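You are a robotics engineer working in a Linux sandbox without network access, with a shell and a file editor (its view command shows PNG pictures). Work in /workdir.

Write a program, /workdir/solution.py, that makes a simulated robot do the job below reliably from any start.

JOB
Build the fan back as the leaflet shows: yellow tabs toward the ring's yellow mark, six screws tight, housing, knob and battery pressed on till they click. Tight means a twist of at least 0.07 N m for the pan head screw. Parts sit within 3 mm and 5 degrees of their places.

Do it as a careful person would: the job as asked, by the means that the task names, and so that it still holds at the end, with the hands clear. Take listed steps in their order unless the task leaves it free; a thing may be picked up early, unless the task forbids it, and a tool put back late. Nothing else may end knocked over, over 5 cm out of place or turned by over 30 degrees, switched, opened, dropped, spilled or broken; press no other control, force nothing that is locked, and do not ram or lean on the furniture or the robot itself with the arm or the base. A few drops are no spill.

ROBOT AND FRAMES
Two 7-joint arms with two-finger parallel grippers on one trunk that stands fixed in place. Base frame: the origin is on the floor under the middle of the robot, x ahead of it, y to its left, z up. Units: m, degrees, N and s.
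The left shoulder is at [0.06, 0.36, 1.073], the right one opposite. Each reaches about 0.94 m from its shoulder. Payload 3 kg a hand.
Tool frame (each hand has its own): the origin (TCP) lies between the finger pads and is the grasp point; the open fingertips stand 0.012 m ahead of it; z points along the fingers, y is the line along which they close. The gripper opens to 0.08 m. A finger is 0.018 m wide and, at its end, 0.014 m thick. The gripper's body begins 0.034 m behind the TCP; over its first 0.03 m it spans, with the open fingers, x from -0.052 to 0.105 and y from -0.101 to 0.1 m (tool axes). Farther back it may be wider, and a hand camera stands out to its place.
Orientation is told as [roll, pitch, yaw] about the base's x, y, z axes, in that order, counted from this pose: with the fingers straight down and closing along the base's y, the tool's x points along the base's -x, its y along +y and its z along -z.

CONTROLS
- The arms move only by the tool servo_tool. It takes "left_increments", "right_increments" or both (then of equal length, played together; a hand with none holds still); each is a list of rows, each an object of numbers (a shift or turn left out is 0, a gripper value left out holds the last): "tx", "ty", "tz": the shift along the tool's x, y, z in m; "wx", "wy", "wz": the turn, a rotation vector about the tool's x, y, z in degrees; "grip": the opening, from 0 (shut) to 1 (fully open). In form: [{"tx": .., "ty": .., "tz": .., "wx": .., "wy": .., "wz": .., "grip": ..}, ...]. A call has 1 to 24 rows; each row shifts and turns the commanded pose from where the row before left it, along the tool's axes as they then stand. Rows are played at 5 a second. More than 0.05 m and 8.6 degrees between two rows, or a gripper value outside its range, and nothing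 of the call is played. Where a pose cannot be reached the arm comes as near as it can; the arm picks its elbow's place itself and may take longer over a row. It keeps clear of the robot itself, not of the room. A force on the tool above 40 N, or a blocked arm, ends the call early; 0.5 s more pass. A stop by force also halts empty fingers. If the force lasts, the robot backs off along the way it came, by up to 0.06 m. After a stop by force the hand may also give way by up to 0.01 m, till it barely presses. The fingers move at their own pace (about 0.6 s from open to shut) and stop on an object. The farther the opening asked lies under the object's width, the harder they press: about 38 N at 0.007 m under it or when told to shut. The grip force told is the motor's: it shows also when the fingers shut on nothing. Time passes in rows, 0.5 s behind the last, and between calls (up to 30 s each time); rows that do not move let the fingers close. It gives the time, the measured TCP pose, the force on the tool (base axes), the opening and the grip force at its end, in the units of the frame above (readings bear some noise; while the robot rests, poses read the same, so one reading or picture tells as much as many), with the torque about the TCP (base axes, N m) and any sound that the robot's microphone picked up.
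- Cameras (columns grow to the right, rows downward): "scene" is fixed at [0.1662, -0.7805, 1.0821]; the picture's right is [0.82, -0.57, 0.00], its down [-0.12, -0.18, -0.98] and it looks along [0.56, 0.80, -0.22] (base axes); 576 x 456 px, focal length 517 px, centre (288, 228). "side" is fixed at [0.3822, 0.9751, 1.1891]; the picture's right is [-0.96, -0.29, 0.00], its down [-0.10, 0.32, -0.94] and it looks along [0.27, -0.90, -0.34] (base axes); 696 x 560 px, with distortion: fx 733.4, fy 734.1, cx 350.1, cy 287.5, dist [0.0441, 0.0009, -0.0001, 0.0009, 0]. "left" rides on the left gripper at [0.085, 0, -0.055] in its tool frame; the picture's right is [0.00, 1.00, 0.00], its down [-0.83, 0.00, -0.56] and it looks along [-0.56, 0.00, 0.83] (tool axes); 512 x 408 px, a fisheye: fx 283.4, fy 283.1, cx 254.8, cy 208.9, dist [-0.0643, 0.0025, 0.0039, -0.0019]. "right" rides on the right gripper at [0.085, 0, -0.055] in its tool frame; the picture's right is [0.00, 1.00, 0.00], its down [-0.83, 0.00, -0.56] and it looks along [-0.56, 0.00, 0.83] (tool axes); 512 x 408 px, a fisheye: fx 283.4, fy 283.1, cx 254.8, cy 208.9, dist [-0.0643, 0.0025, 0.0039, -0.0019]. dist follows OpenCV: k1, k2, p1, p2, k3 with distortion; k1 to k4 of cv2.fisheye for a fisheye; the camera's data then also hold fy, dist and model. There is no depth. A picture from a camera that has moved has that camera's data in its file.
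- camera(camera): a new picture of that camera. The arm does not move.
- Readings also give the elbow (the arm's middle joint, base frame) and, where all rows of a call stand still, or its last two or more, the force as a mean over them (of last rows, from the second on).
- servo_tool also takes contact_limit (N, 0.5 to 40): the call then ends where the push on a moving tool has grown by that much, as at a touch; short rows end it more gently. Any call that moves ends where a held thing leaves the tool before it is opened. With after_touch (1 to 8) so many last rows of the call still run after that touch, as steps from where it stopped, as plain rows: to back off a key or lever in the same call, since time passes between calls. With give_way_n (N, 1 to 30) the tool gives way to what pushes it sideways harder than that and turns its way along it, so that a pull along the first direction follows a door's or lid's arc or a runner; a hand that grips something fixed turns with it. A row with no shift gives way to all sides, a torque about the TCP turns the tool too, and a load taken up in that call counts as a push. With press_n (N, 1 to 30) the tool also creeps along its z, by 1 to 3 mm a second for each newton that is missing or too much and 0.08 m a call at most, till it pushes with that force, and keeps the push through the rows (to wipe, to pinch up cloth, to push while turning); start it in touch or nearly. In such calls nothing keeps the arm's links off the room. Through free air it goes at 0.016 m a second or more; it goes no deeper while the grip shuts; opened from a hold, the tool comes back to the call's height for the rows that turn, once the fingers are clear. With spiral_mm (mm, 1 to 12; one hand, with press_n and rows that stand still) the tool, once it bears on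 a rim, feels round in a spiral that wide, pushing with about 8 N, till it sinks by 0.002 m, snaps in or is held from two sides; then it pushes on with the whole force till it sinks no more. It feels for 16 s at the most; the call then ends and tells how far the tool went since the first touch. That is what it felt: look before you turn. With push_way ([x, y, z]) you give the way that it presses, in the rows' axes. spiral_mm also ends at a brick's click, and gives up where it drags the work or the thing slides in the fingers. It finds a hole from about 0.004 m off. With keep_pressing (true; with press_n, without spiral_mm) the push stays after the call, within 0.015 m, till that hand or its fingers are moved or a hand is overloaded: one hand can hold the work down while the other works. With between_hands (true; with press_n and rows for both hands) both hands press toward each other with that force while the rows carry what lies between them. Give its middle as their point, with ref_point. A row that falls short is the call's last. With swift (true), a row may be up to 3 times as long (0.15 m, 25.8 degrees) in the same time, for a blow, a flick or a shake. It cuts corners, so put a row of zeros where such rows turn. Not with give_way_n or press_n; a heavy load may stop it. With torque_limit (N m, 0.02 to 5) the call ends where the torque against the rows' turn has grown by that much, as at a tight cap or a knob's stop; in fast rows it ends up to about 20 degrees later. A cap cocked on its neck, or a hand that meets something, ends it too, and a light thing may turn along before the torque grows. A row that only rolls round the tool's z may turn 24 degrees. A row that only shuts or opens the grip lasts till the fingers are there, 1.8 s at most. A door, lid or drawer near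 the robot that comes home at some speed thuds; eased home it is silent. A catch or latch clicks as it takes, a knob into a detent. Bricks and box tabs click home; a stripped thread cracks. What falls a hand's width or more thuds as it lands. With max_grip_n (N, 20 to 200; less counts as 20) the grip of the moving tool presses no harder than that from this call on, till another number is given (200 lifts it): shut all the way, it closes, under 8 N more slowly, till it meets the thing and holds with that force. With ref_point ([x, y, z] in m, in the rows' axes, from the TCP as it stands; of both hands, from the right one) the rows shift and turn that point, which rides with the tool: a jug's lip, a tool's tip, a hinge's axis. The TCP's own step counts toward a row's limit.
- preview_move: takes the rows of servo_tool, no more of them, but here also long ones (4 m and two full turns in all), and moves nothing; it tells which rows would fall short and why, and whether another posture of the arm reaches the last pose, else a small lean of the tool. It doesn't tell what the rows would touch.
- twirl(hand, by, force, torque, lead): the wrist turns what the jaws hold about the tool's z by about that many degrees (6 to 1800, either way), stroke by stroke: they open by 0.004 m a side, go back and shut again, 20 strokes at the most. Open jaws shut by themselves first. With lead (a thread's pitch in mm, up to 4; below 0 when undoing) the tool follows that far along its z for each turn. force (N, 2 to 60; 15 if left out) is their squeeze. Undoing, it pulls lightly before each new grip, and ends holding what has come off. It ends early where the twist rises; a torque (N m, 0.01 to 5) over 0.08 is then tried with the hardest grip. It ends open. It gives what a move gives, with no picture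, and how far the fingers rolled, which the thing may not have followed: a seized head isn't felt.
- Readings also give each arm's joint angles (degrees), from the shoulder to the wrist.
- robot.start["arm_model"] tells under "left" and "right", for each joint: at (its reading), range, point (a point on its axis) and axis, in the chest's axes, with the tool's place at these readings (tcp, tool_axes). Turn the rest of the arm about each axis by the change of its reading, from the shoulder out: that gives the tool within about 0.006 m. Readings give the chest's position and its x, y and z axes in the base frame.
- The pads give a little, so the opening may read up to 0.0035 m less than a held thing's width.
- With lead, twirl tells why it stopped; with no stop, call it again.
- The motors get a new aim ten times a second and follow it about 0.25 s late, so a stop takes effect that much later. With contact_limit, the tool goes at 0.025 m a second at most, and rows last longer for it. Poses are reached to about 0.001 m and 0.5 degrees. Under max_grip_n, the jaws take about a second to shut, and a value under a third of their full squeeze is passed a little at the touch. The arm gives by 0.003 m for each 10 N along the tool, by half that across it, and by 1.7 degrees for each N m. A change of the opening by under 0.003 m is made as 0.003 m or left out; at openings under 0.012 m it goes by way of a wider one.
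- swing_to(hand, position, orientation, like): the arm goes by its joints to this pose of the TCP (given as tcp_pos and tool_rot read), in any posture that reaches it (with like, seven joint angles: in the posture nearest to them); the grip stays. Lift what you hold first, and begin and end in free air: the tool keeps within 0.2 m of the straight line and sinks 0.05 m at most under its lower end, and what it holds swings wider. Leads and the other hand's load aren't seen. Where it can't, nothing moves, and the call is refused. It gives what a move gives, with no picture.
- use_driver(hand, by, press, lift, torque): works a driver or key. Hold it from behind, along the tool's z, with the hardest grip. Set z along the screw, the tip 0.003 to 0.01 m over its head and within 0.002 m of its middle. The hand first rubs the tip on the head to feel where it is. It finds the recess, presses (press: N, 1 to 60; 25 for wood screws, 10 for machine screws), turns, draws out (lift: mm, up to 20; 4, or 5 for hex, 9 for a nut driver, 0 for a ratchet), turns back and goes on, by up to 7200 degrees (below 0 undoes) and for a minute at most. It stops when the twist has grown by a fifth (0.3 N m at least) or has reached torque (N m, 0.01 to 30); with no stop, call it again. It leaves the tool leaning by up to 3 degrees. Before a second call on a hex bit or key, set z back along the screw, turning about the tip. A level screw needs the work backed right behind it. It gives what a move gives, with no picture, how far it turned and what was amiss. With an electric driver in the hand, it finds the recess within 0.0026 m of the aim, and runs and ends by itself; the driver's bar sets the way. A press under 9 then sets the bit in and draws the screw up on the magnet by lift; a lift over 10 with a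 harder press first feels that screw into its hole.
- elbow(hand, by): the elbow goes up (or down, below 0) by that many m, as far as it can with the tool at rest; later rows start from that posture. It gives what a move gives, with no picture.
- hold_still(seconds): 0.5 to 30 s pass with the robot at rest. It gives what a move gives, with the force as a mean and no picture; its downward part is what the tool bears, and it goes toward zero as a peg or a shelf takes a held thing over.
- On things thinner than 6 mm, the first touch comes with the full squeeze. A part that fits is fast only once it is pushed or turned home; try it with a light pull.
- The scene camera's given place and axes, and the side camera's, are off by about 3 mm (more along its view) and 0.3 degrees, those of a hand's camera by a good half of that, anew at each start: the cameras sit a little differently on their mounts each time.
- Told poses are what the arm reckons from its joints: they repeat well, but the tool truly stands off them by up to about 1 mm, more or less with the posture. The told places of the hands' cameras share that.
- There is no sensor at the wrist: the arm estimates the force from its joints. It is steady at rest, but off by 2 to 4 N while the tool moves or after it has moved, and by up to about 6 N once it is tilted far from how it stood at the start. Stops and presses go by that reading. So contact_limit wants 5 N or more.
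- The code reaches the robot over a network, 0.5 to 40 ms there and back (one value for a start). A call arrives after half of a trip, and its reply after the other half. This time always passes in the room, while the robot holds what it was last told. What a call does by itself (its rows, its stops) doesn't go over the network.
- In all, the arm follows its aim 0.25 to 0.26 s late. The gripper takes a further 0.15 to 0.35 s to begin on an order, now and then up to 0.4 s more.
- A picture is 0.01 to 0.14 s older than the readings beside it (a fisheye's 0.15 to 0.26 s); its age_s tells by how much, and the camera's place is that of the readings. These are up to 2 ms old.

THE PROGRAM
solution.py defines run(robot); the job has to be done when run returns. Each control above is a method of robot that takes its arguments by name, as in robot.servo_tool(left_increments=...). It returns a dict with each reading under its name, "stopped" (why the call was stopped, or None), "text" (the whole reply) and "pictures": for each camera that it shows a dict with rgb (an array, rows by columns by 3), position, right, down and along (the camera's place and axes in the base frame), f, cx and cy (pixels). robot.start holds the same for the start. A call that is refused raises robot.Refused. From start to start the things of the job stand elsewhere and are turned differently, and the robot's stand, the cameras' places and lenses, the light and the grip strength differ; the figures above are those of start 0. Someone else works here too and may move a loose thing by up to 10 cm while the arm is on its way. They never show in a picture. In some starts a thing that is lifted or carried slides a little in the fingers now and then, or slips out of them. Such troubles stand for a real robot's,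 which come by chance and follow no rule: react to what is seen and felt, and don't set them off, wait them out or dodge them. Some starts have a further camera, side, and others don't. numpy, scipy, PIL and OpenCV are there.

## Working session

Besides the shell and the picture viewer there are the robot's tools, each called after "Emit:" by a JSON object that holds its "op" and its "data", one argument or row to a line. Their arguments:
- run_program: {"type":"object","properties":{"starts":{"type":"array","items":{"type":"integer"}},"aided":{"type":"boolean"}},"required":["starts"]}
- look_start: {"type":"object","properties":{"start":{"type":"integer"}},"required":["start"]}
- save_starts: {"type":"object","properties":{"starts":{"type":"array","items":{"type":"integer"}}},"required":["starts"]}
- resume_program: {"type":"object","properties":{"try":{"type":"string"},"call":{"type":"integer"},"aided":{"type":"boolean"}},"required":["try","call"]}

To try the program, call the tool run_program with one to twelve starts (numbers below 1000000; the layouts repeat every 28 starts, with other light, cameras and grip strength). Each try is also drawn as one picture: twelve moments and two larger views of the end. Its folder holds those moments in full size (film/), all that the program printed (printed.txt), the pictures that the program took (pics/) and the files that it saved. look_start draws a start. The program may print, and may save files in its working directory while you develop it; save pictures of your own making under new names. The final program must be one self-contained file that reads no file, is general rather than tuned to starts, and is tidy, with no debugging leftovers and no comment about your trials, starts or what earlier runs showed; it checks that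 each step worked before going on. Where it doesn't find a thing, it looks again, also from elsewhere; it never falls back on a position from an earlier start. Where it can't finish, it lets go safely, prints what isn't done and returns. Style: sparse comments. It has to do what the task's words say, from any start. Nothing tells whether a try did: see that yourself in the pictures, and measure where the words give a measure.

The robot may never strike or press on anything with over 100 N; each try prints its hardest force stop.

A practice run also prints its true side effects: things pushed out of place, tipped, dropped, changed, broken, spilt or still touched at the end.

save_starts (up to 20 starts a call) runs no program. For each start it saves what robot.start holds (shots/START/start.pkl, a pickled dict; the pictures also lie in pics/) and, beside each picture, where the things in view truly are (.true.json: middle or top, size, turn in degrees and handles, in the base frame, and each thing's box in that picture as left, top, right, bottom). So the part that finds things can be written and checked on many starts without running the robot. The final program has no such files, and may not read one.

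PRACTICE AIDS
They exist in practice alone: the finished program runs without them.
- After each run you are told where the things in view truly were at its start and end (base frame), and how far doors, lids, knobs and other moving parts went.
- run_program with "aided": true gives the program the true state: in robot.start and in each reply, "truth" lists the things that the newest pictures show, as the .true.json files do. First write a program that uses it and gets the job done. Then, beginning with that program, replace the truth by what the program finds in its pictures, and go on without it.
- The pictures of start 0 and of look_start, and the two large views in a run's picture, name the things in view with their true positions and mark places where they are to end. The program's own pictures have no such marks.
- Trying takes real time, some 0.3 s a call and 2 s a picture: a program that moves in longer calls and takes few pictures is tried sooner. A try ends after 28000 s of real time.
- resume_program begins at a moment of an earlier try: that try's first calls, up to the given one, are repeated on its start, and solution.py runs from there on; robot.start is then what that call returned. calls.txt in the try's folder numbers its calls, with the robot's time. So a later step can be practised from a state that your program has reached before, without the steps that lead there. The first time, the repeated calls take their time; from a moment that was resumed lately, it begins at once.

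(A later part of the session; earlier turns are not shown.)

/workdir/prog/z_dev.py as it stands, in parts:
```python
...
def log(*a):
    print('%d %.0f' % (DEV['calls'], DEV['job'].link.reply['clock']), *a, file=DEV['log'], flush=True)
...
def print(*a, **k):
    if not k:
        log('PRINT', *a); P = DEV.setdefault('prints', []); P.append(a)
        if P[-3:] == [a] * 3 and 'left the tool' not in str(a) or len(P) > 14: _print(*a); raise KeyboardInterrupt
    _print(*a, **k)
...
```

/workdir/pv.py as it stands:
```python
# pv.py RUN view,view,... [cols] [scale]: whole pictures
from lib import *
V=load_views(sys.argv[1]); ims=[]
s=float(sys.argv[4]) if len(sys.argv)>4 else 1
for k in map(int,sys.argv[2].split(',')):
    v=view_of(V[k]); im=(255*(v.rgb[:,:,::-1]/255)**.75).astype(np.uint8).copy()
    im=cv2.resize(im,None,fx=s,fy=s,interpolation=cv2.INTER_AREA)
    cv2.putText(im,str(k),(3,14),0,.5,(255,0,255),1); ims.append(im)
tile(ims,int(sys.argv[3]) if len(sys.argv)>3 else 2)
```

```bash
cd /workdir && cat prog/a_geom.py
```

```text
"""Builds the fan back: guard, four screws, handle, two screws, housing, knob and battery."""
from collections import namedtuple
from contextlib import suppress
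from functools import cached_property, lru_cache
from itertools import islice, pairwise, product

import cv2
import numpy as np
from scipy import ndimage
from scipy.optimize import minimize
from scipy.spatial import ConvexHull
from scipy.spatial.transform import Rotation

BENCH = 0.75
UP = np.array([0.0, 0.0, 1.0])
FINGERS_DOWN = np.diag([-1.0, 1.0, -1.0])


class Setback(Exception):
    """A step went wrong and may be tried again."""


class NoGrasp(Setback):
    """A thing cannot be taken where it is thought to lie."""


class NoRoom(Setback):
    """There is no free way to a pose."""


class Refusal(Setback):
    """The robot did not accept a call."""


class GiveUp(Exception):
    """The job cannot be finished."""


# Poses are 4 x 4 matrices, lengths metres, angles degrees.

def pose(place=(0, 0, 0), axes=np.eye(3)):
    result = np.eye(4)
    result[:3, :3], result[:3, 3] = axes, place
    return result


def turn(vector):
    return Rotation.from_rotvec(vector, degrees=True).as_matrix()


def flat(place, yaw=0.0):
    return pose(place, turn(UP * yaw))


def tool_axes(yaw, pitch=0.0, roll=0.0):
    return Rotation.from_euler('xyz', [roll, pitch, yaw], degrees=True).as_matrix() @ FINGERS_DOWN


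def tool_angles(tool):
    return Rotation.from_matrix(tool[..., :3, :3] @ FINGERS_DOWN).as_euler('xyz', degrees=True)


def inverse(frame):
    return np.linalg.inv(frame)


def apply(frame, points):
    points = np.asarray(points, float)
    offset = frame[..., :3, 3] if points.ndim == 1 else frame[..., None, :3, 3]
    return points @ np.swapaxes(frame[..., :3, :3], -1, -2) + offset


def shifted(frame, by):
    result = np.array(frame)
    result[..., :3, 3] += by
    return result


def at_height(frame, height):
    result = np.array(frame)
    result[..., 2, 3] = height
    return result


def swivelled(frame, point, vector):
    return pose(point, turn(vector)) @ pose(-np.asarray(point)) @ frame


def yaw_of(frame):
    return np.degrees(np.arctan2(frame[..., 1, 0], frame[..., 0, 0]))


def levelled(frame, height):
    return flat([*frame[:2, 3], height], yaw_of(frame))


def angle_between(a, b):
    trace = np.sum(a[..., :3, :3] * b[..., :3, :3], (-1, -2))
    return np.degrees(np.arccos(np.clip((trace - 1) / 2, -1, 1)))


def length(vector):
    return np.linalg.norm(vector, axis=-1)


def apart(a, b):
    return length(a[..., :3, 3] - b[..., :3, 3])


def wrap(angle, period=360.0):
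    return (angle + period / 2) % period - period / 2


# Weights on log(r, g, b) that rise from a solid's surroundings to the solid.
ANY = (0.0, 0.0, 0.0)
DARK = (-0.33, -0.34, -0.33)
LIGHT = (0.33, 0.34, 0.33)
WARM = (1.4, -0.7, -0.7)
YELLOW = (0.9, 0.5, -1.0)
BLUE = (-0.3, -1.3, 1.8)
STEEL = (-0.3, 0.0, 1.2)


class Solid:
    """A convex piece. Its outline is looked for in pictures if it has a tone."""

    def __init__(self, points, tone=None, opaque=True):
        self.points, self.tone, self.opaque = np.array(points, float), tone, opaque
        hull = ConvexHull(self.points)
        self.planes = np.unique(hull.equations.round(6), axis=0)
        edges = [(np.delete(hull.simplices[i], k), (i, j))
                 for i, row in enumerate(hull.neighbors) for k, j in enumerate(row)
                 if i < j and hull.equations[i, :3] @ hull.equations[j, :3] < 0.9999]
        self.ends = self.points[[ends for ends, _ in edges]]
        self.sides = hull.equations[[list(sides) for _, sides in edges]]

    def moved(self, frame):
        return Solid(apply(frame, self.points), self.tone, self.opaque)

    def distance(self, points):
        return (points @ self.planes[:, :3].T + self.planes[:, 3]).max(-1)

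    def outline(self, eye):
        facing = self.sides @ np.append(eye, 1) > 0
        return self.ends[facing[:, 0] != facing[:, 1]]

    def hides(self, points, eye, margin):
        start = points @ self.planes[:, :3].T + self.planes[:, 3] - margin
        slope = (eye - points) @ self.planes[:, :3].T + 1e-12
        crossing = -start / slope
        return np.where(slope < 0, crossing, 0).max(1) < np.where(slope > 0, crossing, 1).min(1)


# The builders below take millimetres.

def box(x, y, z, tone=None, corner=0.0):
    outline = [(x[i] - np.sign(i - .5) * corner * (1 - np.cos(a)), y[j] - np.sign(j - .5) * corner * (1 - np.sin(a)))
               for i in (0, 1) for j in (0, 1) for a in np.radians([0, 45, 90])]
    return Solid(np.array([(*point, level) for point in outline for level in z]) / 1000, tone)


def lathe(profile, tone=None, at=(0, 0), facets=20, opaque=True):
    angles = np.arange(facets) * 2 * np.pi / facets
    points = [(at[0] + r * np.cos(a), at[1] + r * np.sin(a), z) for z, r in profile for a in angles]
    return Solid(np.array(points) / 1000, tone, opaque)


def bore(x, y, z, radius, tone=DARK):
    return lathe([(z + .25, radius), (z + .3, radius)], tone, (x, y), 12)


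def rod(a, b, radius, tone=None):
    ball = np.array([v / length(v) for v in np.array(list(product((-1, 0, 1), repeat=3))) if v.any()]) * radius
    return Solid(np.vstack([ball + a, ball + b]) / 1000, tone)


def arc(radii, angles, z, tone=None):
    points = [(r * np.cos(a), r * np.sin(a), level) for r in radii for a in np.radians(angles) for level in z]
    return Solid(np.array(points) / 1000, tone)


def round_about(solids, yaws):
    return [solid.moved(flat((0, 0, 0), yaw)) for yaw in yaws for solid in solids]


def handle_half(side):
    y = 45 * side
    return [box((-18.3, 19.5), (y - 9, y + 9), (0, 2.3), ANY, 2), box((-18.3, -2.5), (y - 8, y + 8), (2, 10), ANY),
            bore(10, y, 2.3, 2.6, ANY), rod((-11, y, 8), (-11, y, 22), 6.2, ANY),
            rod((-11, y, 22), (-11, 41 * side, 33.5), 6.2, ANY),
            rod((-11, 41 * side, 33.5), (-11, 34 * side, 39), 6.2, ANY)]


# Each thing's frame has its origin under its middle. In the fan's parts, -x points to the yellow mark.
BLOCK_HOLES = [(x, y, 20) for x in (-15, 15) for y in (-30, 0, 30)]
SHAPES = {
    'block': [box((-30, 30), (-45, 45), (0, 20), BLUE, 2), *(bore(*hole, 2.15) for hole in BLOCK_HOLES)],
    'stand': [box((-35, 35), (-95, 95), (0, 70), WARM), bore(0, 42, 70, 4.5), lathe([(70, 3), (100, 3)], at=(0, -42)),
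              lathe([(100, 11), (165, 15), (188, 14), (196, 8)], YELLOW, (0, -42))],
    'driver': [Solid(np.vstack([box((-21, 21), (-21, 21), (116, 215), corner=5).points,
                                box((-17, 17), (-17, 17), (114, 220), corner=4).points]), WARM),
               lathe([(86, 9), (114, 19)]), box((-30.8, 20), (-4, 4), (98, 106), WARM),
               lathe([(0, .6), (5, 2.7), (86, 2.7)], ANY)],
    'jig': [box((-155, 155), (-158, 158), (0, 12), WARM, 27),
            *round_about([box((139, 151), (-21, 21), (12, 29)), box((-25, 25), (139, 158), (12, 29)),
                          *(lathe([(12, 7), (16, 7)], at=(132.5, y)) for y in (-135, 135))], (0, 180))],
    'ring': [*(arc((122, 138), (a, a + 7.5), (0, 27), DARK) for a in np.arange(0, 360, 7.5)),
             arc((122, 138), (170.2, 180, 189.8), (27.3, 29.5), YELLOW),
             *round_about([bore(130, 0, 27, 2.2), *(box((122, 138), y, (27, 31)) for y in ((-12, -9), (9, 12)))],
                          (45, 135, 225, 315)),
             *round_about([box((138, 151), (-8.5, 8.5), (5, 22))], (90, 270))],
    'guard': [lathe([(0, 120.5), (20, 120.5), (40, 115), (58.2, 98)], facets=48, opaque=False),
              lathe([(57, 36), (58.5, 36)], ANY, facets=32), box((-22, 22), (-18, 18), (58.9, 73.3), ANY),
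              *(box((-103.3, -56.7), (y - 12.7, y + 12.7), (55, 74), YELLOW) for y in (-45, 45)),
              *round_about([box((119.7, 138), (-7.8, 7.8), (5, 6.5), STEEL), bore(130, 0, 6.5, 2.65)],
                           (45, 135, 225, 315))],
    'handle': [*handle_half(1), *handle_half(-1), rod((-11, -34, 39), (-11, 34, 39), 6.2, ANY)],
    'housing': [box((-53.5, 53.5), (-27.5, 27.5), (0, 24), ANY, 4), box((-36.5, 8.5), (-18.5, 18.5), (-.4, -.3), DARK),
                lathe([(24.4, 3), (31, 3), (33, 1.5)], LIGHT, (-36, 0), 12),
                *(box(x, (-25, 25), (24.4, 33), ANY) for x in ((-11, -6.5), (48.5, 53))),
                *(box((-11, 53), y, (24.4, 33), ANY) for y in ((-25, -20.5), (20.5, 25))),
                *(box((13, 29), (y - 1.3, y + 1.3), (24.4, 24.6), LIGHT) for y in (-10, 0, 10))],
    'knob': [lathe([(0, 11.6), (17, 11.6)], WARM), bore(0, 0, -.6, 3.3)],
    'battery': [box((-27, 27), (-20, 20), (0, 8), ANY), box((-32.5, 32.5), (-25.5, 25.5), (8, 18), ANY, 4),
                box((-31, 31), (-24, 24), (18, 43.5), ANY, 4)],
    'screw': [lathe([(0, 1.9), (12, 1.9)], ANY, facets=12), lathe([(12, 4.1), (16, 4.1), (18, 2.7)], ANY, facets=12)],
}
DRIVER_SEAT = pose((0, 0.042, 0.006))
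SHAPES['full stand'] = SHAPES['stand'] + [solid.moved(DRIVER_SEAT) for solid in SHAPES['driver']]


@lru_cache
def finger_solids(opening):
    half = opening * 500
    return round_about([box((-9, 9), (half, half + 13.5), (-8, 12)),
                        box((-10.5, 10.5), (half + 2, half + 25), (-34, -8))], (0, 180))


HAND_SOLIDS = [
    Solid([(x * s, y * t, z) for x, y, z in [(.02, .102, -.034), (.031, .104, -.075), (.031, .1, -.102)]
           for s in (-1, 1) for t in (-1, 1)]),
    box((-53, -20), (-17, 17), (-80, -41)), box((76, 113), (-16, 16), (-82, -46)),
    rod((30, 0, -105), (95, 0, -64), 9), lathe([(-100, 46), (-295, 46)], facets=12),
    box((-46, 46), (-100, 100), (-145, -105), corner=40),
]


def surface_points(solids, spacing):
    points = []
    for solid in solids:
        for a, b, c in solid.points[ConvexHull(solid.points).simplices]:
            n = int(2 * max(length(a - b), length(b - c), length(c - a)) / spacing) + 1
            i, j = np.triu_indices(n + 1)
            points.append(a + np.outer(i, b - a) / n + np.outer(n - j, c - a) / n)
    points = np.vstack([solid.points for solid in solids] + points)
    return points[np.unique(np.round(points / spacing), axis=0, return_index=True)[1]]


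def radius_of(solids):
    return max(length(solid.points[:, :2]).max() for solid in solids)


def middle_of(kind):
    points = np.vstack([solid.points for solid in SHAPES[kind]])
    return (points.min(0) + points.max(0)) / 2


@lru_cache
def shape_points(kind):
    return surface_points(SHAPES[kind], 0.012)


def grounded(kind, frames):
    """The poses shifted so that the thing's middle is over the origin and its lowest point at height 0."""
    frames = shifted(frames, -apply(frames, middle_of(kind)))
    return shifted(frames, -apply(frames, shape_points(kind)).min(-2) * UP)


# A screw's frame has its origin at the tip. `foot` is the point under its head on what bears it.

def lying_screw(foot, heading=0.0):
    return flat(foot + UP * 0.0041, heading) @ pose(axes=turn((0, -79.1, 0))) @ pose((0, 0, -0.012))


def standing_screw(foot):
    return pose(foot - UP * 0.008)


def inverted_screw(foot):
    return pose(foot + UP * 0.018, turn((180, 0, 0)))


# The attitudes that things can rest in.
PARTS = ('guard', 'housing', 'battery', 'handle', 'knob')
TUMBLES = {'inverted': (180, 0, 0), 'left': (-90, 0, 0), 'right': (90, 0, 0),
           'prone': (0, 90, 0), 'supine': (0, -90, 0)}
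RESTS = {
    **{kind: np.eye(4) for kind in (*PARTS, 'driver')},
    **{f'{name} {kind}': grounded(kind, pose(axes=turn(TUMBLES[name])))
       for kind, name in product(('housing', 'battery', 'knob'), TUMBLES)},
    'prone handle': grounded('handle', pose(axes=turn((0, 122, 0)))),
    'supine handle': grounded('handle', pose(axes=turn((0, -91, 0)))),
    'lying screw': lying_screw(0), 'standing screw': standing_screw(0), 'inverted screw': inverted_screw(0),
}


def attitudes(kind):
    return [name for name in RESTS if name.endswith(kind)]


def attitude(kind, frame):
    return max(attitudes(kind), key=lambda name: RESTS[name][2, :3] @ frame[2, :3])


def settled(kind, frame):
    """The pose made level if it is about that of a part lying flat on the mat."""
    rest = RESTS[attitude(kind, frame)]
    ground = frame @ inverse(rest)
    return levelled(ground, BENCH) @ rest if ground[2, 3] < BENCH + 0.004 else frame


NOWHERE = pose((9, 9, 0))


class Thing:
    """Something on the bench. With a carrier (a hand or another thing), `local` is its pose in that."""

    def __init__(self, kind, local=NOWHERE, solids=None):
        self.kind, self.local, self.carrier = kind, local, None
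        self.solids = SHAPES[kind] if solids is None else solids

    @property
    def pose(self):
        return self.local if self.carrier is None else self.carrier.pose @ self.local

    @property
    def place(self):
        return self.pose[:3, 3]

    @property
    def attitude(self):
        return attitude(self.kind, self.pose)

    @property
    def fallen(self):
        return self.kind in PARTS and self.attitude != self.kind

    @property
    def lost(self):
        return self.local is NOWHERE

    def put(self, frame, carrier=None):
        self.local, self.carrier = frame if carrier is None else inverse(carrier.pose) @ frame, carrier

    def rides_on(self, other):
        if isinstance(self.carrier, Thing) and self.carrier.rides_on(other):
            return True
        return other is not None and other in (self, self.carrier)
```

View /workdir/v/a.png

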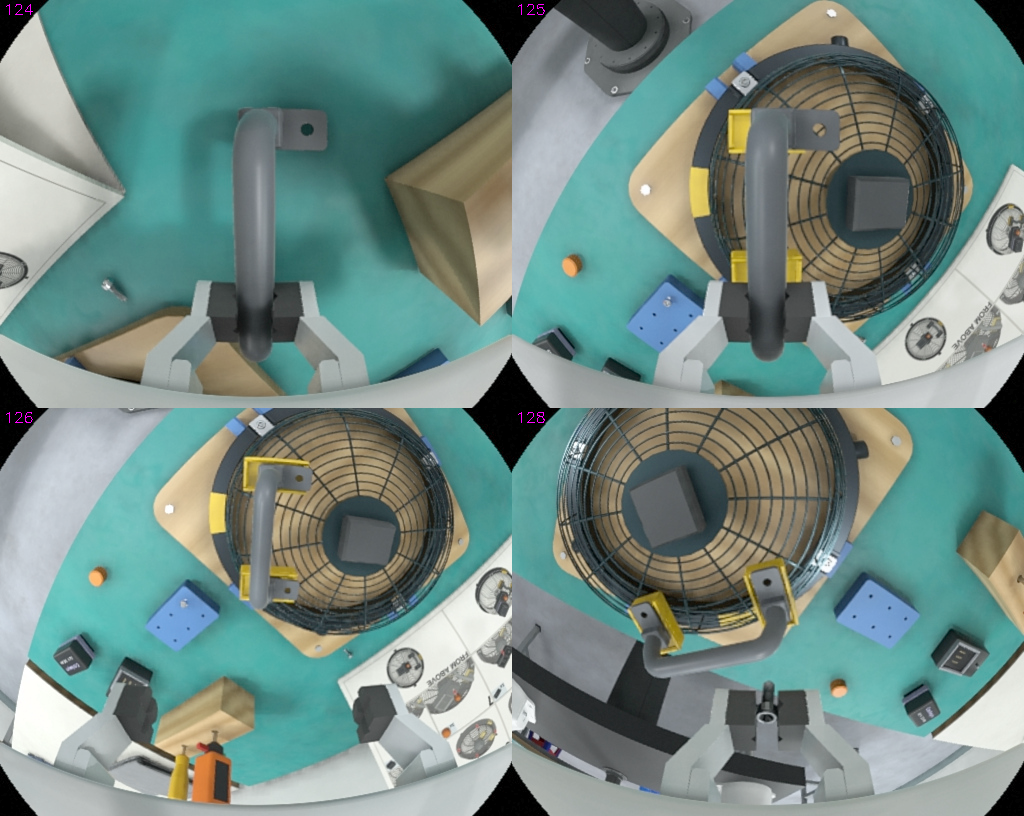

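```bash
cd /workdir && grep -h "held handle" runs/0[345]*/log.txt | sed -E 's/.*v[0-9]+ ([0-9.]+) moved ([0-9.]+) \[[^]]*\] ([0-9.]+) .*tilt (.*)/\1 \2 \3 \4/' | sort -k3 -n | awk '{printf "%s/%s/%s  ", $1,$3,$4} END{print ""}'
python3 - <<'E'
import glob,re
import numpy as np
W=[];H=[];R=[];T=[]
for f in sorted(glob.glob('/workdir/runs/0[45]*/log.txt')):
    L=open(f).read().split('\n'); step='';first=False;drv=False;hs=[]
    for i,l in enumerate(L):
        if 'STEP' in l or 'PRINT' in l:
            if hs and max(hs)>4: (H if '0.0723' in step else R).append((round(float(np.median([h for h in hs if h>4][:3])),1),len(hs),f.split('/')[-2]))
            step=l;hs=[];first=False
        if ' plan ' in l: drv='plan driver' in l; first='plan standing screw' in l and 'seat_screw' in step
        if 'gripped' in l and drv: W.append(float(re.search(r'w ([\d.]+)',l)[1]))
        if first and ' sunk ' in l: hs.append(float(re.search(r'sunk \[[^,]*,[^,]*, ([-\d.]+)',l)[1]))
        if "mount ('handle'" in step and 'see handle' in l and 'STEP' in L[i+1]: T.append((l.split('tilt')[-1].split()[0],f.split('/')[-2]))
print(np.unique(W,return_counts=True))
print('handle',sorted(H)[:5],sorted(H)[-14:],len(H)); print('ring',sorted(R)[:3],sorted(R)[-8:],len(R))
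print([t for t in T if t[0]!='0'],len(T))
E
sed -n 1,110p prog/d_plan.py
```

```text
0.65/0.0/0  0.66/0.0/0  0.66/0.0/0  0.62/0.1/2  0.64/0.1/0  0.65/0.1/1  0.70/0.1/0  0.73/0.2/1  0.65/0.3/0  0.66/0.3/0  0.69/0.3/0  0.70/0.3/0  0.63/0.4/1  0.68/0.4/0  0.73/0.4/1  0.59/0.5/2  0.60/0.5/1  0.62/0.5/0  0.65/0.5/1  0.62/0.6/1  0.63/0.6/0  0.66/0.6/0  0.68/0.6/0  0.68/0.6/1  0.65/0.7/1  0.67/0.7/1  0.61/0.8/0  0.67/0.8/2  0.63/1.0/1  0.66/1.0/2  0.67/1.0/0  0.67/1.1/0  0.69/1.1/1  0.71/1.1/1  0.60/1.2/0  0.62/1.2/1  0.63/1.2/0  0.68/1.2/1  0.54/1.3/1  0.59/1.3/0  0.61/1.3/1  0.62/1.3/0  0.62/1.3/2  0.66/1.3/1  0.59/1.4/0  0.59/1.5/1  0.64/1.6/1  0.64/1.6/1  0.69/1.6/1  0.63/1.7/0  0.65/1.7/0  0.66/1.7/2  0.71/1.7/2  0.58/1.8/0  0.63/1.8/0  0.55/2.1/1  0.64/2.1/3  0.65/2.1/1  0.67/2.1/2  0.52/2.2/1  0.39/2.4/3  0.63/2.9/3  0.52/3.7/1  0.65/3.9/4  0.59/4.5/5  0.57/5.1/1  0.56/5.8/4  0.57/6.2/2  0.62/6.2/6  0.65/6.4/6  0.53/6.6/1  0.59/8.0/10  0.56/12.6/0  0.43/14.2/2  0.47/19.5/20  0.34/22.8/0  
(array([ 0. , 41.8, 41.9, 42. , 42.1, 42.2, 44.3, 44.5]), array([ 3,  8,  8, 88, 27, 33,  1,  2]))
handle [(4.3, 2, '040_start154'), (4.4, 2, '044_start181'), (4.5, 2, '049_start230'), (4.5, 2, '053_start307'), (4.6, 2, '044_start171')] [(7.8, 3, '053_start305'), (7.8, 5, '049_start233'), (7.8, 7, '048_start198'), (7.8, 7, '048_start205'), (7.8, 10, '044_start171'), (7.8, 12, '048_start214'), (8.0, 5, '040_start146'), (8.0, 5, '048_start198'), (8.0, 6, '048_start211'), (8.1, 2, '044_start181'), (8.9, 3, '049_start240'), (9.6, 45, '053_start289'), (9.8, 45, '053_start289'), (10.4, 45, '053_start289')] 91
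ring [(4.6, 2, '040_start142'), (4.6, 3, '044_start172'), (4.8, 2, '044_start190')] [(9.0, 3, '053_start295'), (9.0, 7, '044_start178'), (9.1, 9, '049_start239'), (9.1, 45, '053_start304'), (9.2, 4, '048_start211'), (9.3, 16, '044_start195'), (9.5, 5, '053_start306'), (10.3, 4, '044_start172')] 101
[('5', '044_start194'), ('2', '048_start205'), ('4', '048_start220'), ('5', '049_start240'), ('5', '053_start289')] 60


# `before` and `after` are the tool's pose in the thing's frame before and after the fingers shut.
Grasp = namedtuple('Grasp', 'before after widths opening cost')
Plan = namedtuple('Plan', 'cost hand grasp goal')
NO_PLAN = Plan(np.inf, None, None, None)


def pinch(point, yaw, pitch):
    """The tool's pose over the point, which is in mm, with the lowest edge of the fingers at its height."""
    lean = np.radians(abs(pitch))
    return pose((point + UP * (12.5 * np.cos(lean) + 9 * np.sin(lean))) / 1000, tool_axes(yaw, pitch))


def grasps(point, yaws, pitches, width, opening, cost=0.0, lean=25):
    widths = width / 1000 - 0.0035, width / 1000 + 0.002
    return [Grasp(tool, tool, widths, opening / 1000, cost + (pitch / lean) ** 2)
            for yaw, pitch in product(yaws, pitches) for tool in [pinch(point, yaw, pitch)]]


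def head_grasps():
    """Grasps on a standing screw, as deep as the rim of its hole allows."""
    for aside, pitch in product((-4.5, 0, 4.5), (-30, -22, -15, -9, 0, 9, 15, 22, 30)):
        sine = np.sin(np.radians(pitch))
        height = max(11, 9.9 + 9 * abs(sine) + aside * sine)
        tool = pose(UP * height / 1000, tool_axes(0, pitch)) @ pose((-aside / 1000, 0, -0.0125))
        for yaw in range(0, 360, 15) if height < 13.5 else ():
            yield Grasp(flat((0, 0, 0), yaw) @ tool, tool, (0.005, 0.01), 0.02,
                        abs(aside) / 20 + (pitch / 24) ** 2 + (height - 11) / 8)


GRASPS = {
    'guard': grasps((0, 0, 60), (0, 180), (-20, -10, 0, 10, 20), 36, 60, lean=15)
    + grasps((0, 0, 60), (90, 270), (-20, -10, 0, 10, 20), 44, 66, lean=15),
    'handle': [grasp for y in (0, -20, 20) for grasp in grasps(
        (-11, y, 27), (90, 270), (-32, -22, -12, 0, 12, 22, 32, 42), 12, 32, abs(y) / 20)],
    'housing': grasps((-8, 0, 7), (0, 180), (-30, -20, -10, 0, 10, 20, 30), 55, 74, lean=12)
    + grasps((21, 0, 25), (90, 270), (-24, -12, 0, 12, 24), 64.3, 72, 0.8, 12),
    'knob': [grasp._replace(before=flat((0, 0, 0), yaw) @ grasp.before) for yaw in range(0, 360, 15)
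             for grasp in grasps((0, 0, 3), (0,), (-30, -20, -10, 0, 10, 20, 30, 40), 23, 40, lean=12)],
    'battery': grasps((0, 0, 20), (0, 180), (-30, -20, -10, 0, 10, 20, 30, 40), 50.5, 70, lean=12)
    + grasps((0, 0, 20), (90, 270), (-30, -20, -10, 0, 10, 20, 30, 40), 64.5, 80, 0.5, 12),
    'driver': grasps((0, 0, 181), (0, 180), (-30,), 42, 76, -1.4),
    'standing screw': list(head_grasps()),
    'lying screw': [Grasp(*[inverse(lying_screw(0)) @ pinch((-5.7, 0, 0), 180, 45)] * 2, (0.0065, 0.0095), 0.02, 0)],
}

# Where a thing at rest may be held to shift it: between two points (mm), with the hand's yaw, by how much
# the hand may be askew and rolled, and the width between the pads.
HOLDS = {
    'guard': [((0, 0, 66), (0, 0, 70), 0, 8, 0, 36), ((0, 0, 66), (0, 0, 70), 90, 8, 0, 44)],
    'handle': [((-11, -35, 39), (-11, 35, 39), 90, 28, 28, 12)],
    'housing': [((-30, 0, 17), (30, 0, 17), 0, 10, 8, 55), ((21, -15, 30), (21, 15, 30), 90, 0, 0, 64)],
    'knob': [((0, 0, 9), (0, 0, 14), 0, 90, 12, 23)],
    'battery': [((-20, 0, 36), (20, 0, 36), 0, 14, 10, 51), ((0, -14, 36), (0, 14, 36), 90, 8, 8, 65)],
    'lying screw': [((-2.5, 0, 4.4), (-2.5, 0, 4.4), 0, 90, 7, 6)],
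    'inverted screw': [((0, 0, 4), (0, 0, 4), 0, 90, 7, 7)],
}
# Where a fallen part may be held: between two corners (mm), the axis along which the pads close, and the width.
FALLEN_HOLDS = {
    'handle': [((-11, y, 20), (-11, y, 22), 1, 12.4) for y in (-45, 45)],
    'housing': [((-46, 0, 5), (46, 0, 20), 1, 55), ((0, -22, 16.5), (42, 22, 16.5), 2, 33)],
    'knob': [((0, 0, 6), (0, 0, 12), axis, 23) for axis in (0, 1)],
    'battery': [((0, -17, 13), (0, 17, 32), 0, 64), ((-24, 0, 13), (24, 0, 32), 1, 50),
                ((-22, -15, 22), (22, 15, 22), 2, 44)],
}
HOLDS.update({
    name: [(*apply(RESTS[name], np.divide(corners, 1000)) * 1000, yaw_of(RESTS[name][:, axis:]) - 90, 4, 3, width)
           for *corners, axis, width in holds if abs(RESTS[name][2, axis]) < 0.5]
    for kind, holds in FALLEN_HOLDS.items() for name in attitudes(kind)[1:]})


@lru_cache
def passed_points(kind):
    """The points of a resting thing that the fingers have to pass on their way down."""
    solids = SHAPES['guard'][2:3] if kind == 'guard' else SHAPES[kind.split()[-1]]
    points = apply(RESTS[kind], surface_points(solids, radius_of(solids) / 8 + 0.001))
    return np.vstack([points - UP * drop for drop in (0, 0.005, 0.01)])


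def rough_grasp(kind, dice):
    """A grasp that only serves to shift a thing, drawn with twelve dice (-1 to 1); None if it would not hold."""
    first, last, yaw, askew, roll, width = HOLDS[kind][-int(dice[0] > 0)]
    point = (np.add(first, last) + np.subtract(last, first) * dice[9:]) / 2000
    yaw, askew, roll, pitch = yaw + 180 * (dice[1] > 0), askew * dice[2], roll * dice[3], 46 * dice[4]
    tool = pose(point, turn(UP * (yaw + askew)) @ turn((roll, 0, 0)) @ tool_axes(0, pitch))
    tool = tool @ pose((0.008 * dice[5], 0, -0.0075 + 0.003 * dice[6]))
    x, y, z = apply(inverse(tool), passed_points(kind)).T
    across, meets_palm = y[(np.abs(x) < 0.014) & (np.abs(y) < 0.065) & (z < 0.014)], z[x > -0.056].min() < -0.031
    opening = min(np.ptp(across) + 0.013 * 2.6 ** dice[7], 0.08)
    play = (opening - np.ptp(across)) / 2 - 0.0016
    tool = tool @ pose((0, (across.min() + across.max()) / 2 + play * dice[8], 0))
    lowest = apply(tool, finger_points(opening))[:, 2].min() - 0.0005
    tool = shifted(tool, -UP * (lowest if 'screw' in kind else min(lowest - 0.002, 0)))
    x, y, z = apply(inverse(tool), point)
    margins = np.array([0.008 - abs(x), 0.011 - z, play * (1 - abs(dice[8]))])
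    if margins.min() < 0 or meets_palm:
        return None
    cost = (2 * np.exp(-1000 * margins).sum() + (roll / 20) ** 2 + (y / (0.002 if 'handle' in kind else 0.01)) ** 2
            + (askew / 90) ** 2 * {'knob': 0, 'inverted screw': 0, 'lying screw': 2.5}.get(kind, 10))
    if kind == 'lying screw':
        after = inverse(lying_screw(0)) @ pinch((-2, 0, 0), yaw, pitch)
    elif kind == 'inverted screw':
        after = inverse(lying_screw(0)) @ pinch((-4, 0, 0), *((0, 45) if pitch < 10 else (180, -24)))
    else:
        after = pose(point, turn(UP * yaw) @ turn((roll * (kind == 'handle'), 0, 0)) @ tool_axes(0, pitch))
        after = inverse(RESTS[kind]) @ after @ pose((-x, 0, -z))
    if kind in PARTS or 'screw' in kind:
        cost += (pitch / 50) ** 2 + (length(point[:2]) / 0.035) ** 2
    else:
```

```bash
cd /workdir && (ulimit -v 3500000; python3 pv.py 053_start289 158,159,176,185); ./lg 053_start289 1900 1990
```

```text
1903 see stand v158 .75 [.1 -.1 0] -.1 
1908 gripped w 42 z -.1 [-2.8 .5 .1] ax [.02 0 -10202.9]
1916 brought [.1 -.5 11.9] F [-3 0 -2] w 42 [-2.6 -.4 .1] ax [.02 .01 -10202.9] [0 -30 15]
1917 sunk [.2 .3 -.9] F [-3 0 3] w 42 [-2.7 -.2 -.1] ax [.02 .01 -10202.9] 
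1924 see screw v159 .00 
1930 brought [-.3 -.1 67.5] F [-2 0 -2] w 42 [.3 0 .5] ax [.02 0 -10202.9] [0 -30 0]
1931 sunk [-.1 .3 53.6] F [-2 0 -3] w 42 [.1 .6 -.6] ax [.02 0 -10222.5] 
1933 sunk [1 -1.8 58.2] F [-3 -1 -4] w 42 [0 .6 -.2] ax [.02 0 -10222.5] 
1935 sunk [-1.8 -1 53.4] F [-2 -1 -3] w 42 [-.2 .8 -.4] ax [.02 -.01 -10245.5] 
1937 sunk [1.2 .1 17.2] F [-5 0 -4] w 42 [-3.2 .7 -.2] ax [.04 0 -10245.5] 
1957 swung off [-9 0 9 0 -1 0 0] .3
1980 PRINT seat_screw: no grasp suits the screw
```

View /workdir/v/a.png

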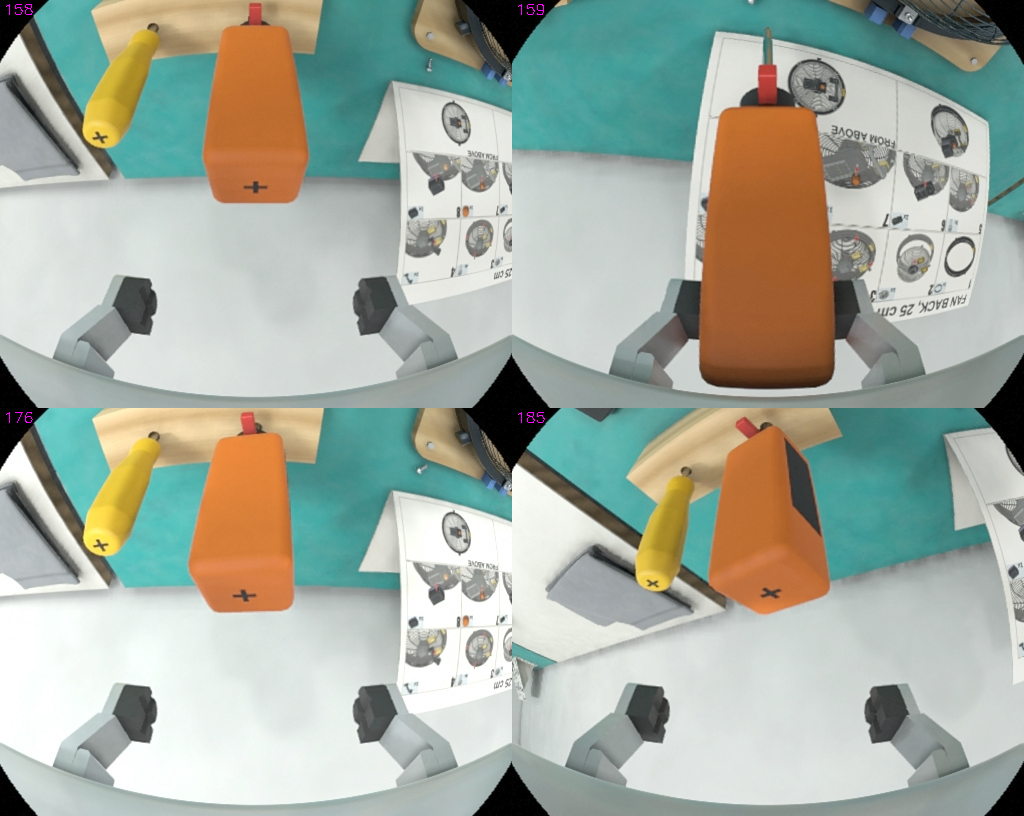

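```bash
cd /workdir && for s in 304 307 280 281 300 288; do echo "== $s"; grep -n "PRINT\|passed its limit" runs/053_start$s/log.txt | cut -c1-120; done
```

```text
== 304
165:618 864    ! stopped in row 12 (right hand): the force on the tool passed its limit at 40 N (the readings are from a
221:738 1028 PRINT seat_screw: the screw does not go into its place
398:1257 1719 PRINT mount: the grasp on the knob failed
== 307
133:533 725 PRINT seat_screw: stopped in row 5 (right hand): the held thing left the tool; the commanded pose is now the
369:1110 1612 PRINT seat_screw: the screw does not go into its place
== 280
20:89 125 PRINT stand_screw_ahead: stopped in row 5 (right hand): the held thing left the tool; the commanded pose is no
32:148 211 PRINT stand_screw_ahead: the grasp on the screw failed
87:374 535 PRINT stand_screw_ahead: stopped (right hand): the held thing left the tool; the commanded pose is now the me
114:467 661 PRINT stand_screw_ahead: stopped (right hand): the held thing left the tool; the commanded pose is now the m
286:974 1388 PRINT seat_screw: the screw went down beside its hole
391:1310 1867 PRINT mount: stopped in row 4 (right hand): the held thing left the tool; the commanded pose is now the me
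408:1448 2072 PRINT mount: the handle is not where it was laid
432:1552 2217 PRINT seat_screw: stopped in row 2 (right hand): the held thing left the tool; the commanded pose is now t
517:1866 2638 PRINT mount: stopped in row 5 (right hand): the held thing left the tool; the commanded pose is now the me
550:2009 2844 PRINT mount: stopped (right hand): the held thing left the tool; the commanded pose is now the measured on
== 281
30:125 164 PRINT stand_screw_ahead: the hand met something on its way down
31:126 165    ! stopped in row 1 (right hand): the force on the tool passed its limit at 40 N (the readings are from aft
32:126 165 PRINT stand_screw_ahead: stopped in row 1 (right hand): the force on the tool passed its limit at 40 N (the r
82:359 472 PRINT stand_screw_ahead: stopped in row 3 (right hand): the held thing left the tool; the commanded pose is n
95:419 558 PRINT stand_screw_ahead: stopped (right hand): the held thing left the tool; the commanded pose is now the me
148:633 847    ! stopped in row 11 (right hand): the force on the tool passed its limit at 40 N (the readings are from a
== 300
70:232 318 PRINT stand_screw_ahead: the screw is not where it should be
291:989 1486 PRINT seat_screw: the grasp on the screw failed
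== 288
74:286 447 PRINT stand_screw_ahead: there is no way for the right arm
268:879 1276 PRINT seat_screw: stopped (right hand): the held thing left the tool; the commanded pose is now the measure
298:1019 1461 PRINT seat_screw: the screw is not where it should be
369:1242 1747 PRINT mount: stopped in row 6 (right hand): the held thing left the tool; the commanded pose is now the me
```

```bash
cd /workdir && ./lg 053_start304 560 660 | head -32; ./lg 053_start304 730 900 | head -50; echo == 281;  ./lg 053_start281 100 130; ./lg 053_start281 620 660
```

```text
566 see block v45 .63 [-.4 1 0] -.2 
566 see screw v45 .99 [0 0 0] .2 err [.8 -.2 0] [.79 .77 .82 .99]
574 gripped w 7.6 z -.4 err [.7 -.3 .3] tilt 3
581 see guard v46 .47 [3.1 .1 0] -.9 err [-1.8 -.2 0] yaw .9 
581 see guard v46 .62 [-1.2 1.5 0] 0 err [-.6 -1.7 0] yaw .9 
586 brought [.5 .4 9.6] F [-2 1 0] w 7.6 err [.4 .2 -.1] tilt 3 [0 9 -46]
587 sunk [0 .6 -2.1] F [-1 1 5] w 7.9 err [-.1 0 .6] 
589 STEP seat_screw ((0.0919 -.0919 .0065) None)
589 plan standing screw [609.2 -314.8 762] right 1 direct [0 0 75]
598 see block v47 .63 [.9 -.6 0] .2 
598 see screw v47 .95 [0 0 0] 0 err [-.2 .5 0] [.77 .79 .77 .95]
606 gripped w 7.9 z 0 err [-.5 .6 1] tilt 5
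612 see guard v48 .58 [-2.7 -.5 0] 1 err [1 -.2 0] yaw -.1 
612 see guard v48 .85 [.1 -.1 0] 0 err [.9 -.1 0] yaw -.1 
615 brought [-.1 .5 9.6] F [-1 1 0] w 7.9 err [.8 .5 .9] tilt 5 [0 0 45]
616 sunk [-.2 .4 7.2] F [-1 1 1] w 7.9 err [.8 .6 1.3] tilt 5 
618 ! stopped in row 12 (right hand): the force on the tool passed its limit at 40 N 
618 sunk [.9 -.4 -2.2] F [-2 2 0] w 7.9 err [.7 .4 2.7] tilt 2 
620 STEP seat_screw ((-.0919 .0919 .0065) None)
620 plan standing screw [610.1 -285.5 762] left 4.5 direct [0 -15 -60]
623 route via 1
629 see block v49 .64 [-1.7 1.2 0] -.3 
629 see screw v49 .92 [0 0 0] .1 err [1.6 -.8 0] [.83 .75 .73 .92]
636 gripped w 7.2 z .3 err [1.4 -.8 -.3] 
644 see guard v50 .50 [-1.6 -1 0] -.4 err [3.5 .8 0] yaw .3 
644 see guard v50 .72 [1.2 1.4 0] 0 err [2.2 -.6 0] yaw .3 
648 brought [.2 .2 9.8] F [-2 0 3] w 7.2 err [-.3 -.2 -.3] tilt 1 [0 -15 -135]
649 sunk [.7 .5 9] F [0 0 4] w 7.2 err [-.8 -.5 -.5] tilt 3 
651 sunk [-.4 -.1 9.3] F [-2 -1 4] w 7.2 err [-.7 -.8 -.8] tilt 5 
653 sunk [.5 -.5 9.1] F [-2 -2 2] w 7.2 err [-.6 -1.4 -.6] tilt 8 
655 sunk [-.7 .7 8.9] F [-3 1 3] w 7.6 err [-1.4 -1.6 -.4] tilt 11 
657 sunk [-.8 -1.1 8.9] F [-3 0 4] w 7.6 err [-1.3 -1.9 -.4] tilt 12 
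731 sunk [-.6 -3 8.7] F [-1 2 3] w 7.2 err [-1.6 -2 -.2] tilt 15 
733 sunk [-1.7 -1.9 8.6] F [-1 0 3] w 7.2 err [-1.4 -1.2 -.1] tilt 15 
735 sunk [-3.3 1.5 8.4] F [-1 1 3] w 7.2 err [-1.8 -1.6 .1] tilt 15 
737 sunk [-3.1 -1.3 8.8] F [-3 2 3] w 7.2 err [-2.1 -1.7 -.3] tilt 15 
738 PRINT seat_screw: the screw does not go into its place
785 STEP seat_screw ((-.0919 .0919 .0065) None)
785 plan lying screw [534.4 -278.1 751.8] right .8 direct [0 45 138]
792 see screw v59 .92 [1.5 1.6 0] 5.9 err [.2 -.8 -.5] tilt 80 [.92 .78 .7]
799 gripped w 7.9 z -.6 err [.2 -.5 1.1] tilt 80
808 see block v60 .69 [2 -.9 0] 0 
814 brought [-.1 -.3 6.1] F [0 0 0] w 7.9 err [-.2 -.5 1.4] tilt 1 [-1 -34 100]
815 sunk [-.5 0 2.3] F [-1 0 -2] w 7.9 err [.2 -.9 1.2] tilt 1 
817 sunk [.9 0 2.3] F [-2 0 0] w 7.9 err [-.2 -.9 1.2] tilt 1 
819 sunk [.3 -1.2 2.5] F [1 -1 -1] w 7.9 err [.4 -.7 1] tilt 2 
821 sunk [-.2 1.3 -1.2] F [-1 0 -2] w 7.9 err [-.1 -1.2 .7] tilt 2 
828 see block v61 .65 [0 -.2 0] 0 
828 see screw v61 .94 [0 0 0] 80.2 err [-.3 .3 0] [.77 .82 .72 .94]
828 plan standing screw [610.5 -255.3 762] left 4.7 direct [0 9 120]
829 swung off [7 0 -7 0 0 0 0] .7
831 route via 1
839 see block v62 .70 [-.5 -.3 0] .1 
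839 see screw v62 .99 [0 0 0] .1 err [0 .6 0] [.8 .75 .83 .99]
844 gripped w 7.9 z -.1 err [0 .6 .1] tilt 2
857 see guard v63 .52 [3.1 -1 0] .8 err [-1.9 .4 0] yaw -.5 
857 see guard v63 .66 [-1.3 -1.4 0] 0 err [-.6 1.8 0] yaw -.5 
862 brought [0 .2 9] F [-3 0 2] w 7.9 err [1.3 .9 .5] tilt 2 [0 9 46]
863 sunk [.2 .5 -1.7] F [-4 1 4] w 7.9 err [1.1 .6 .2] 
865 STEP seat_screw ((-.0919 -.0919 .0065) None)
865 plan standing screw [609.9 -315.6 762] right 2.3 direct [0 15 15]
865 route via 1
868 swung off [6 0 -6 0 0 0 0] .5
874 see block v64 .70 [-.5 .2 0] .1 
874 see screw v64 1.00 [0 0 0] -.2 err [.5 .5 0] [.78 .78 .87 1]
879 gripped w 7.6 z .7 err [.1 0 -.7] tilt 4
887 see guard v65 .49 [-2.1 1.7 0] -1.2 err [2.5 .1 0] yaw .7 
887 see guard v65 .73 [.5 .2 0] 0 err [2 -.1 0] yaw .7 
892 brought [0 -.3 9.7] F [-2 1 -1] w 7.6 err [-.2 -.8 -.2] tilt 4 [0 15 134]
893 sunk [.2 -.2 -.7] F [-2 1 2] w 7.6 err [.6 .1 -.8] 
895 STEP tighten ((0.0919 .0919 .0065),)
895 plan driver [779.7 -382.1 756] right 0 direct [0 -30 0]
== 281
101 sunk [.5 -.6 4.4] F [0 0 2] w 7.8 err [.1 -1.1 -.9] tilt 2 
103 sunk [-.9 0 4.5] F [1 0 2] w 7.8 err [.5 -.7 -1] tilt 2 
105 sunk [-.9 -1.3 4.6] F [1 1 1] w 7.8 err [.5 -.4 -1.1] tilt 2 
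107 sunk [-.1 1 -1.1] F [0 1 1] w 7.8 err [-.3 -.7 -1.4] tilt 2 
114 see block v18 .75 [0 .3 0] 0 
114 see screw v18 .96 [0 0 0] 80.2 err [-.4 0 0] [.79 .84 .75 .96]
114 STEP stand_screw_ahead ()
114 plan lying screw [624.6 -396.8 751.8] right 0 direct [0 45 -108]
122 see screw v19 .96 [-2.4 .6 0] 7 err [.5 .9 .5] tilt 79 [.96 .82 .68]
125 PRINT stand_screw_ahead: the hand met something on its way down
126 ! stopped in row 1 (right hand): the force on the tool passed its limit at 40 N 
126 PRINT stand_screw_ahead: stopped in row 1 (right hand): the force on the tool passed its limit at 40 N 
622 gripped w 7.8 z -.3 err [0 .8 .3] tilt 3
627 see guard v68 .60 [1.7 .4 0] -.1 err [-.5 .3 0] yaw -.1 
627 see guard v68 .84 [-.1 -.3 0] 0 err [-.4 .5 0] yaw -.1 
632 brought [-.2 -.5 9.8] F [1 0 1] w 7.8 err [-.5 1 .7] tilt 3 [0 0 45]
633 ! stopped in row 11 (right hand): the force on the tool passed its limit at 40 N 
633 sunk [-.5 .8 -1.4] F [1 2 2] w 7.8 err [-.1 -.2 -.1] 
635 STEP seat_screw ((-.0919 -.0919 .0065) None)
635 plan standing screw [740.1 -216.1 762] right 1.8 direct [0 15 -60]
642 see block v69 .66 [-.6 .3 0] 0 
642 see screw v69 1.01 [0 0 0] -.1 err [.5 .8 0] [.81 .76 .87 1.01]
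647 gripped w 7.8 z .3 err [.9 .7 -.3] tilt 4
657 see guard v70 .52 [-2.9 .1 0] -.8 err [2.5 .4 0] yaw .8 
657 see guard v70 .62 [1 -1.1 0] 0 err [1.5 1.5 0] yaw .8 
```

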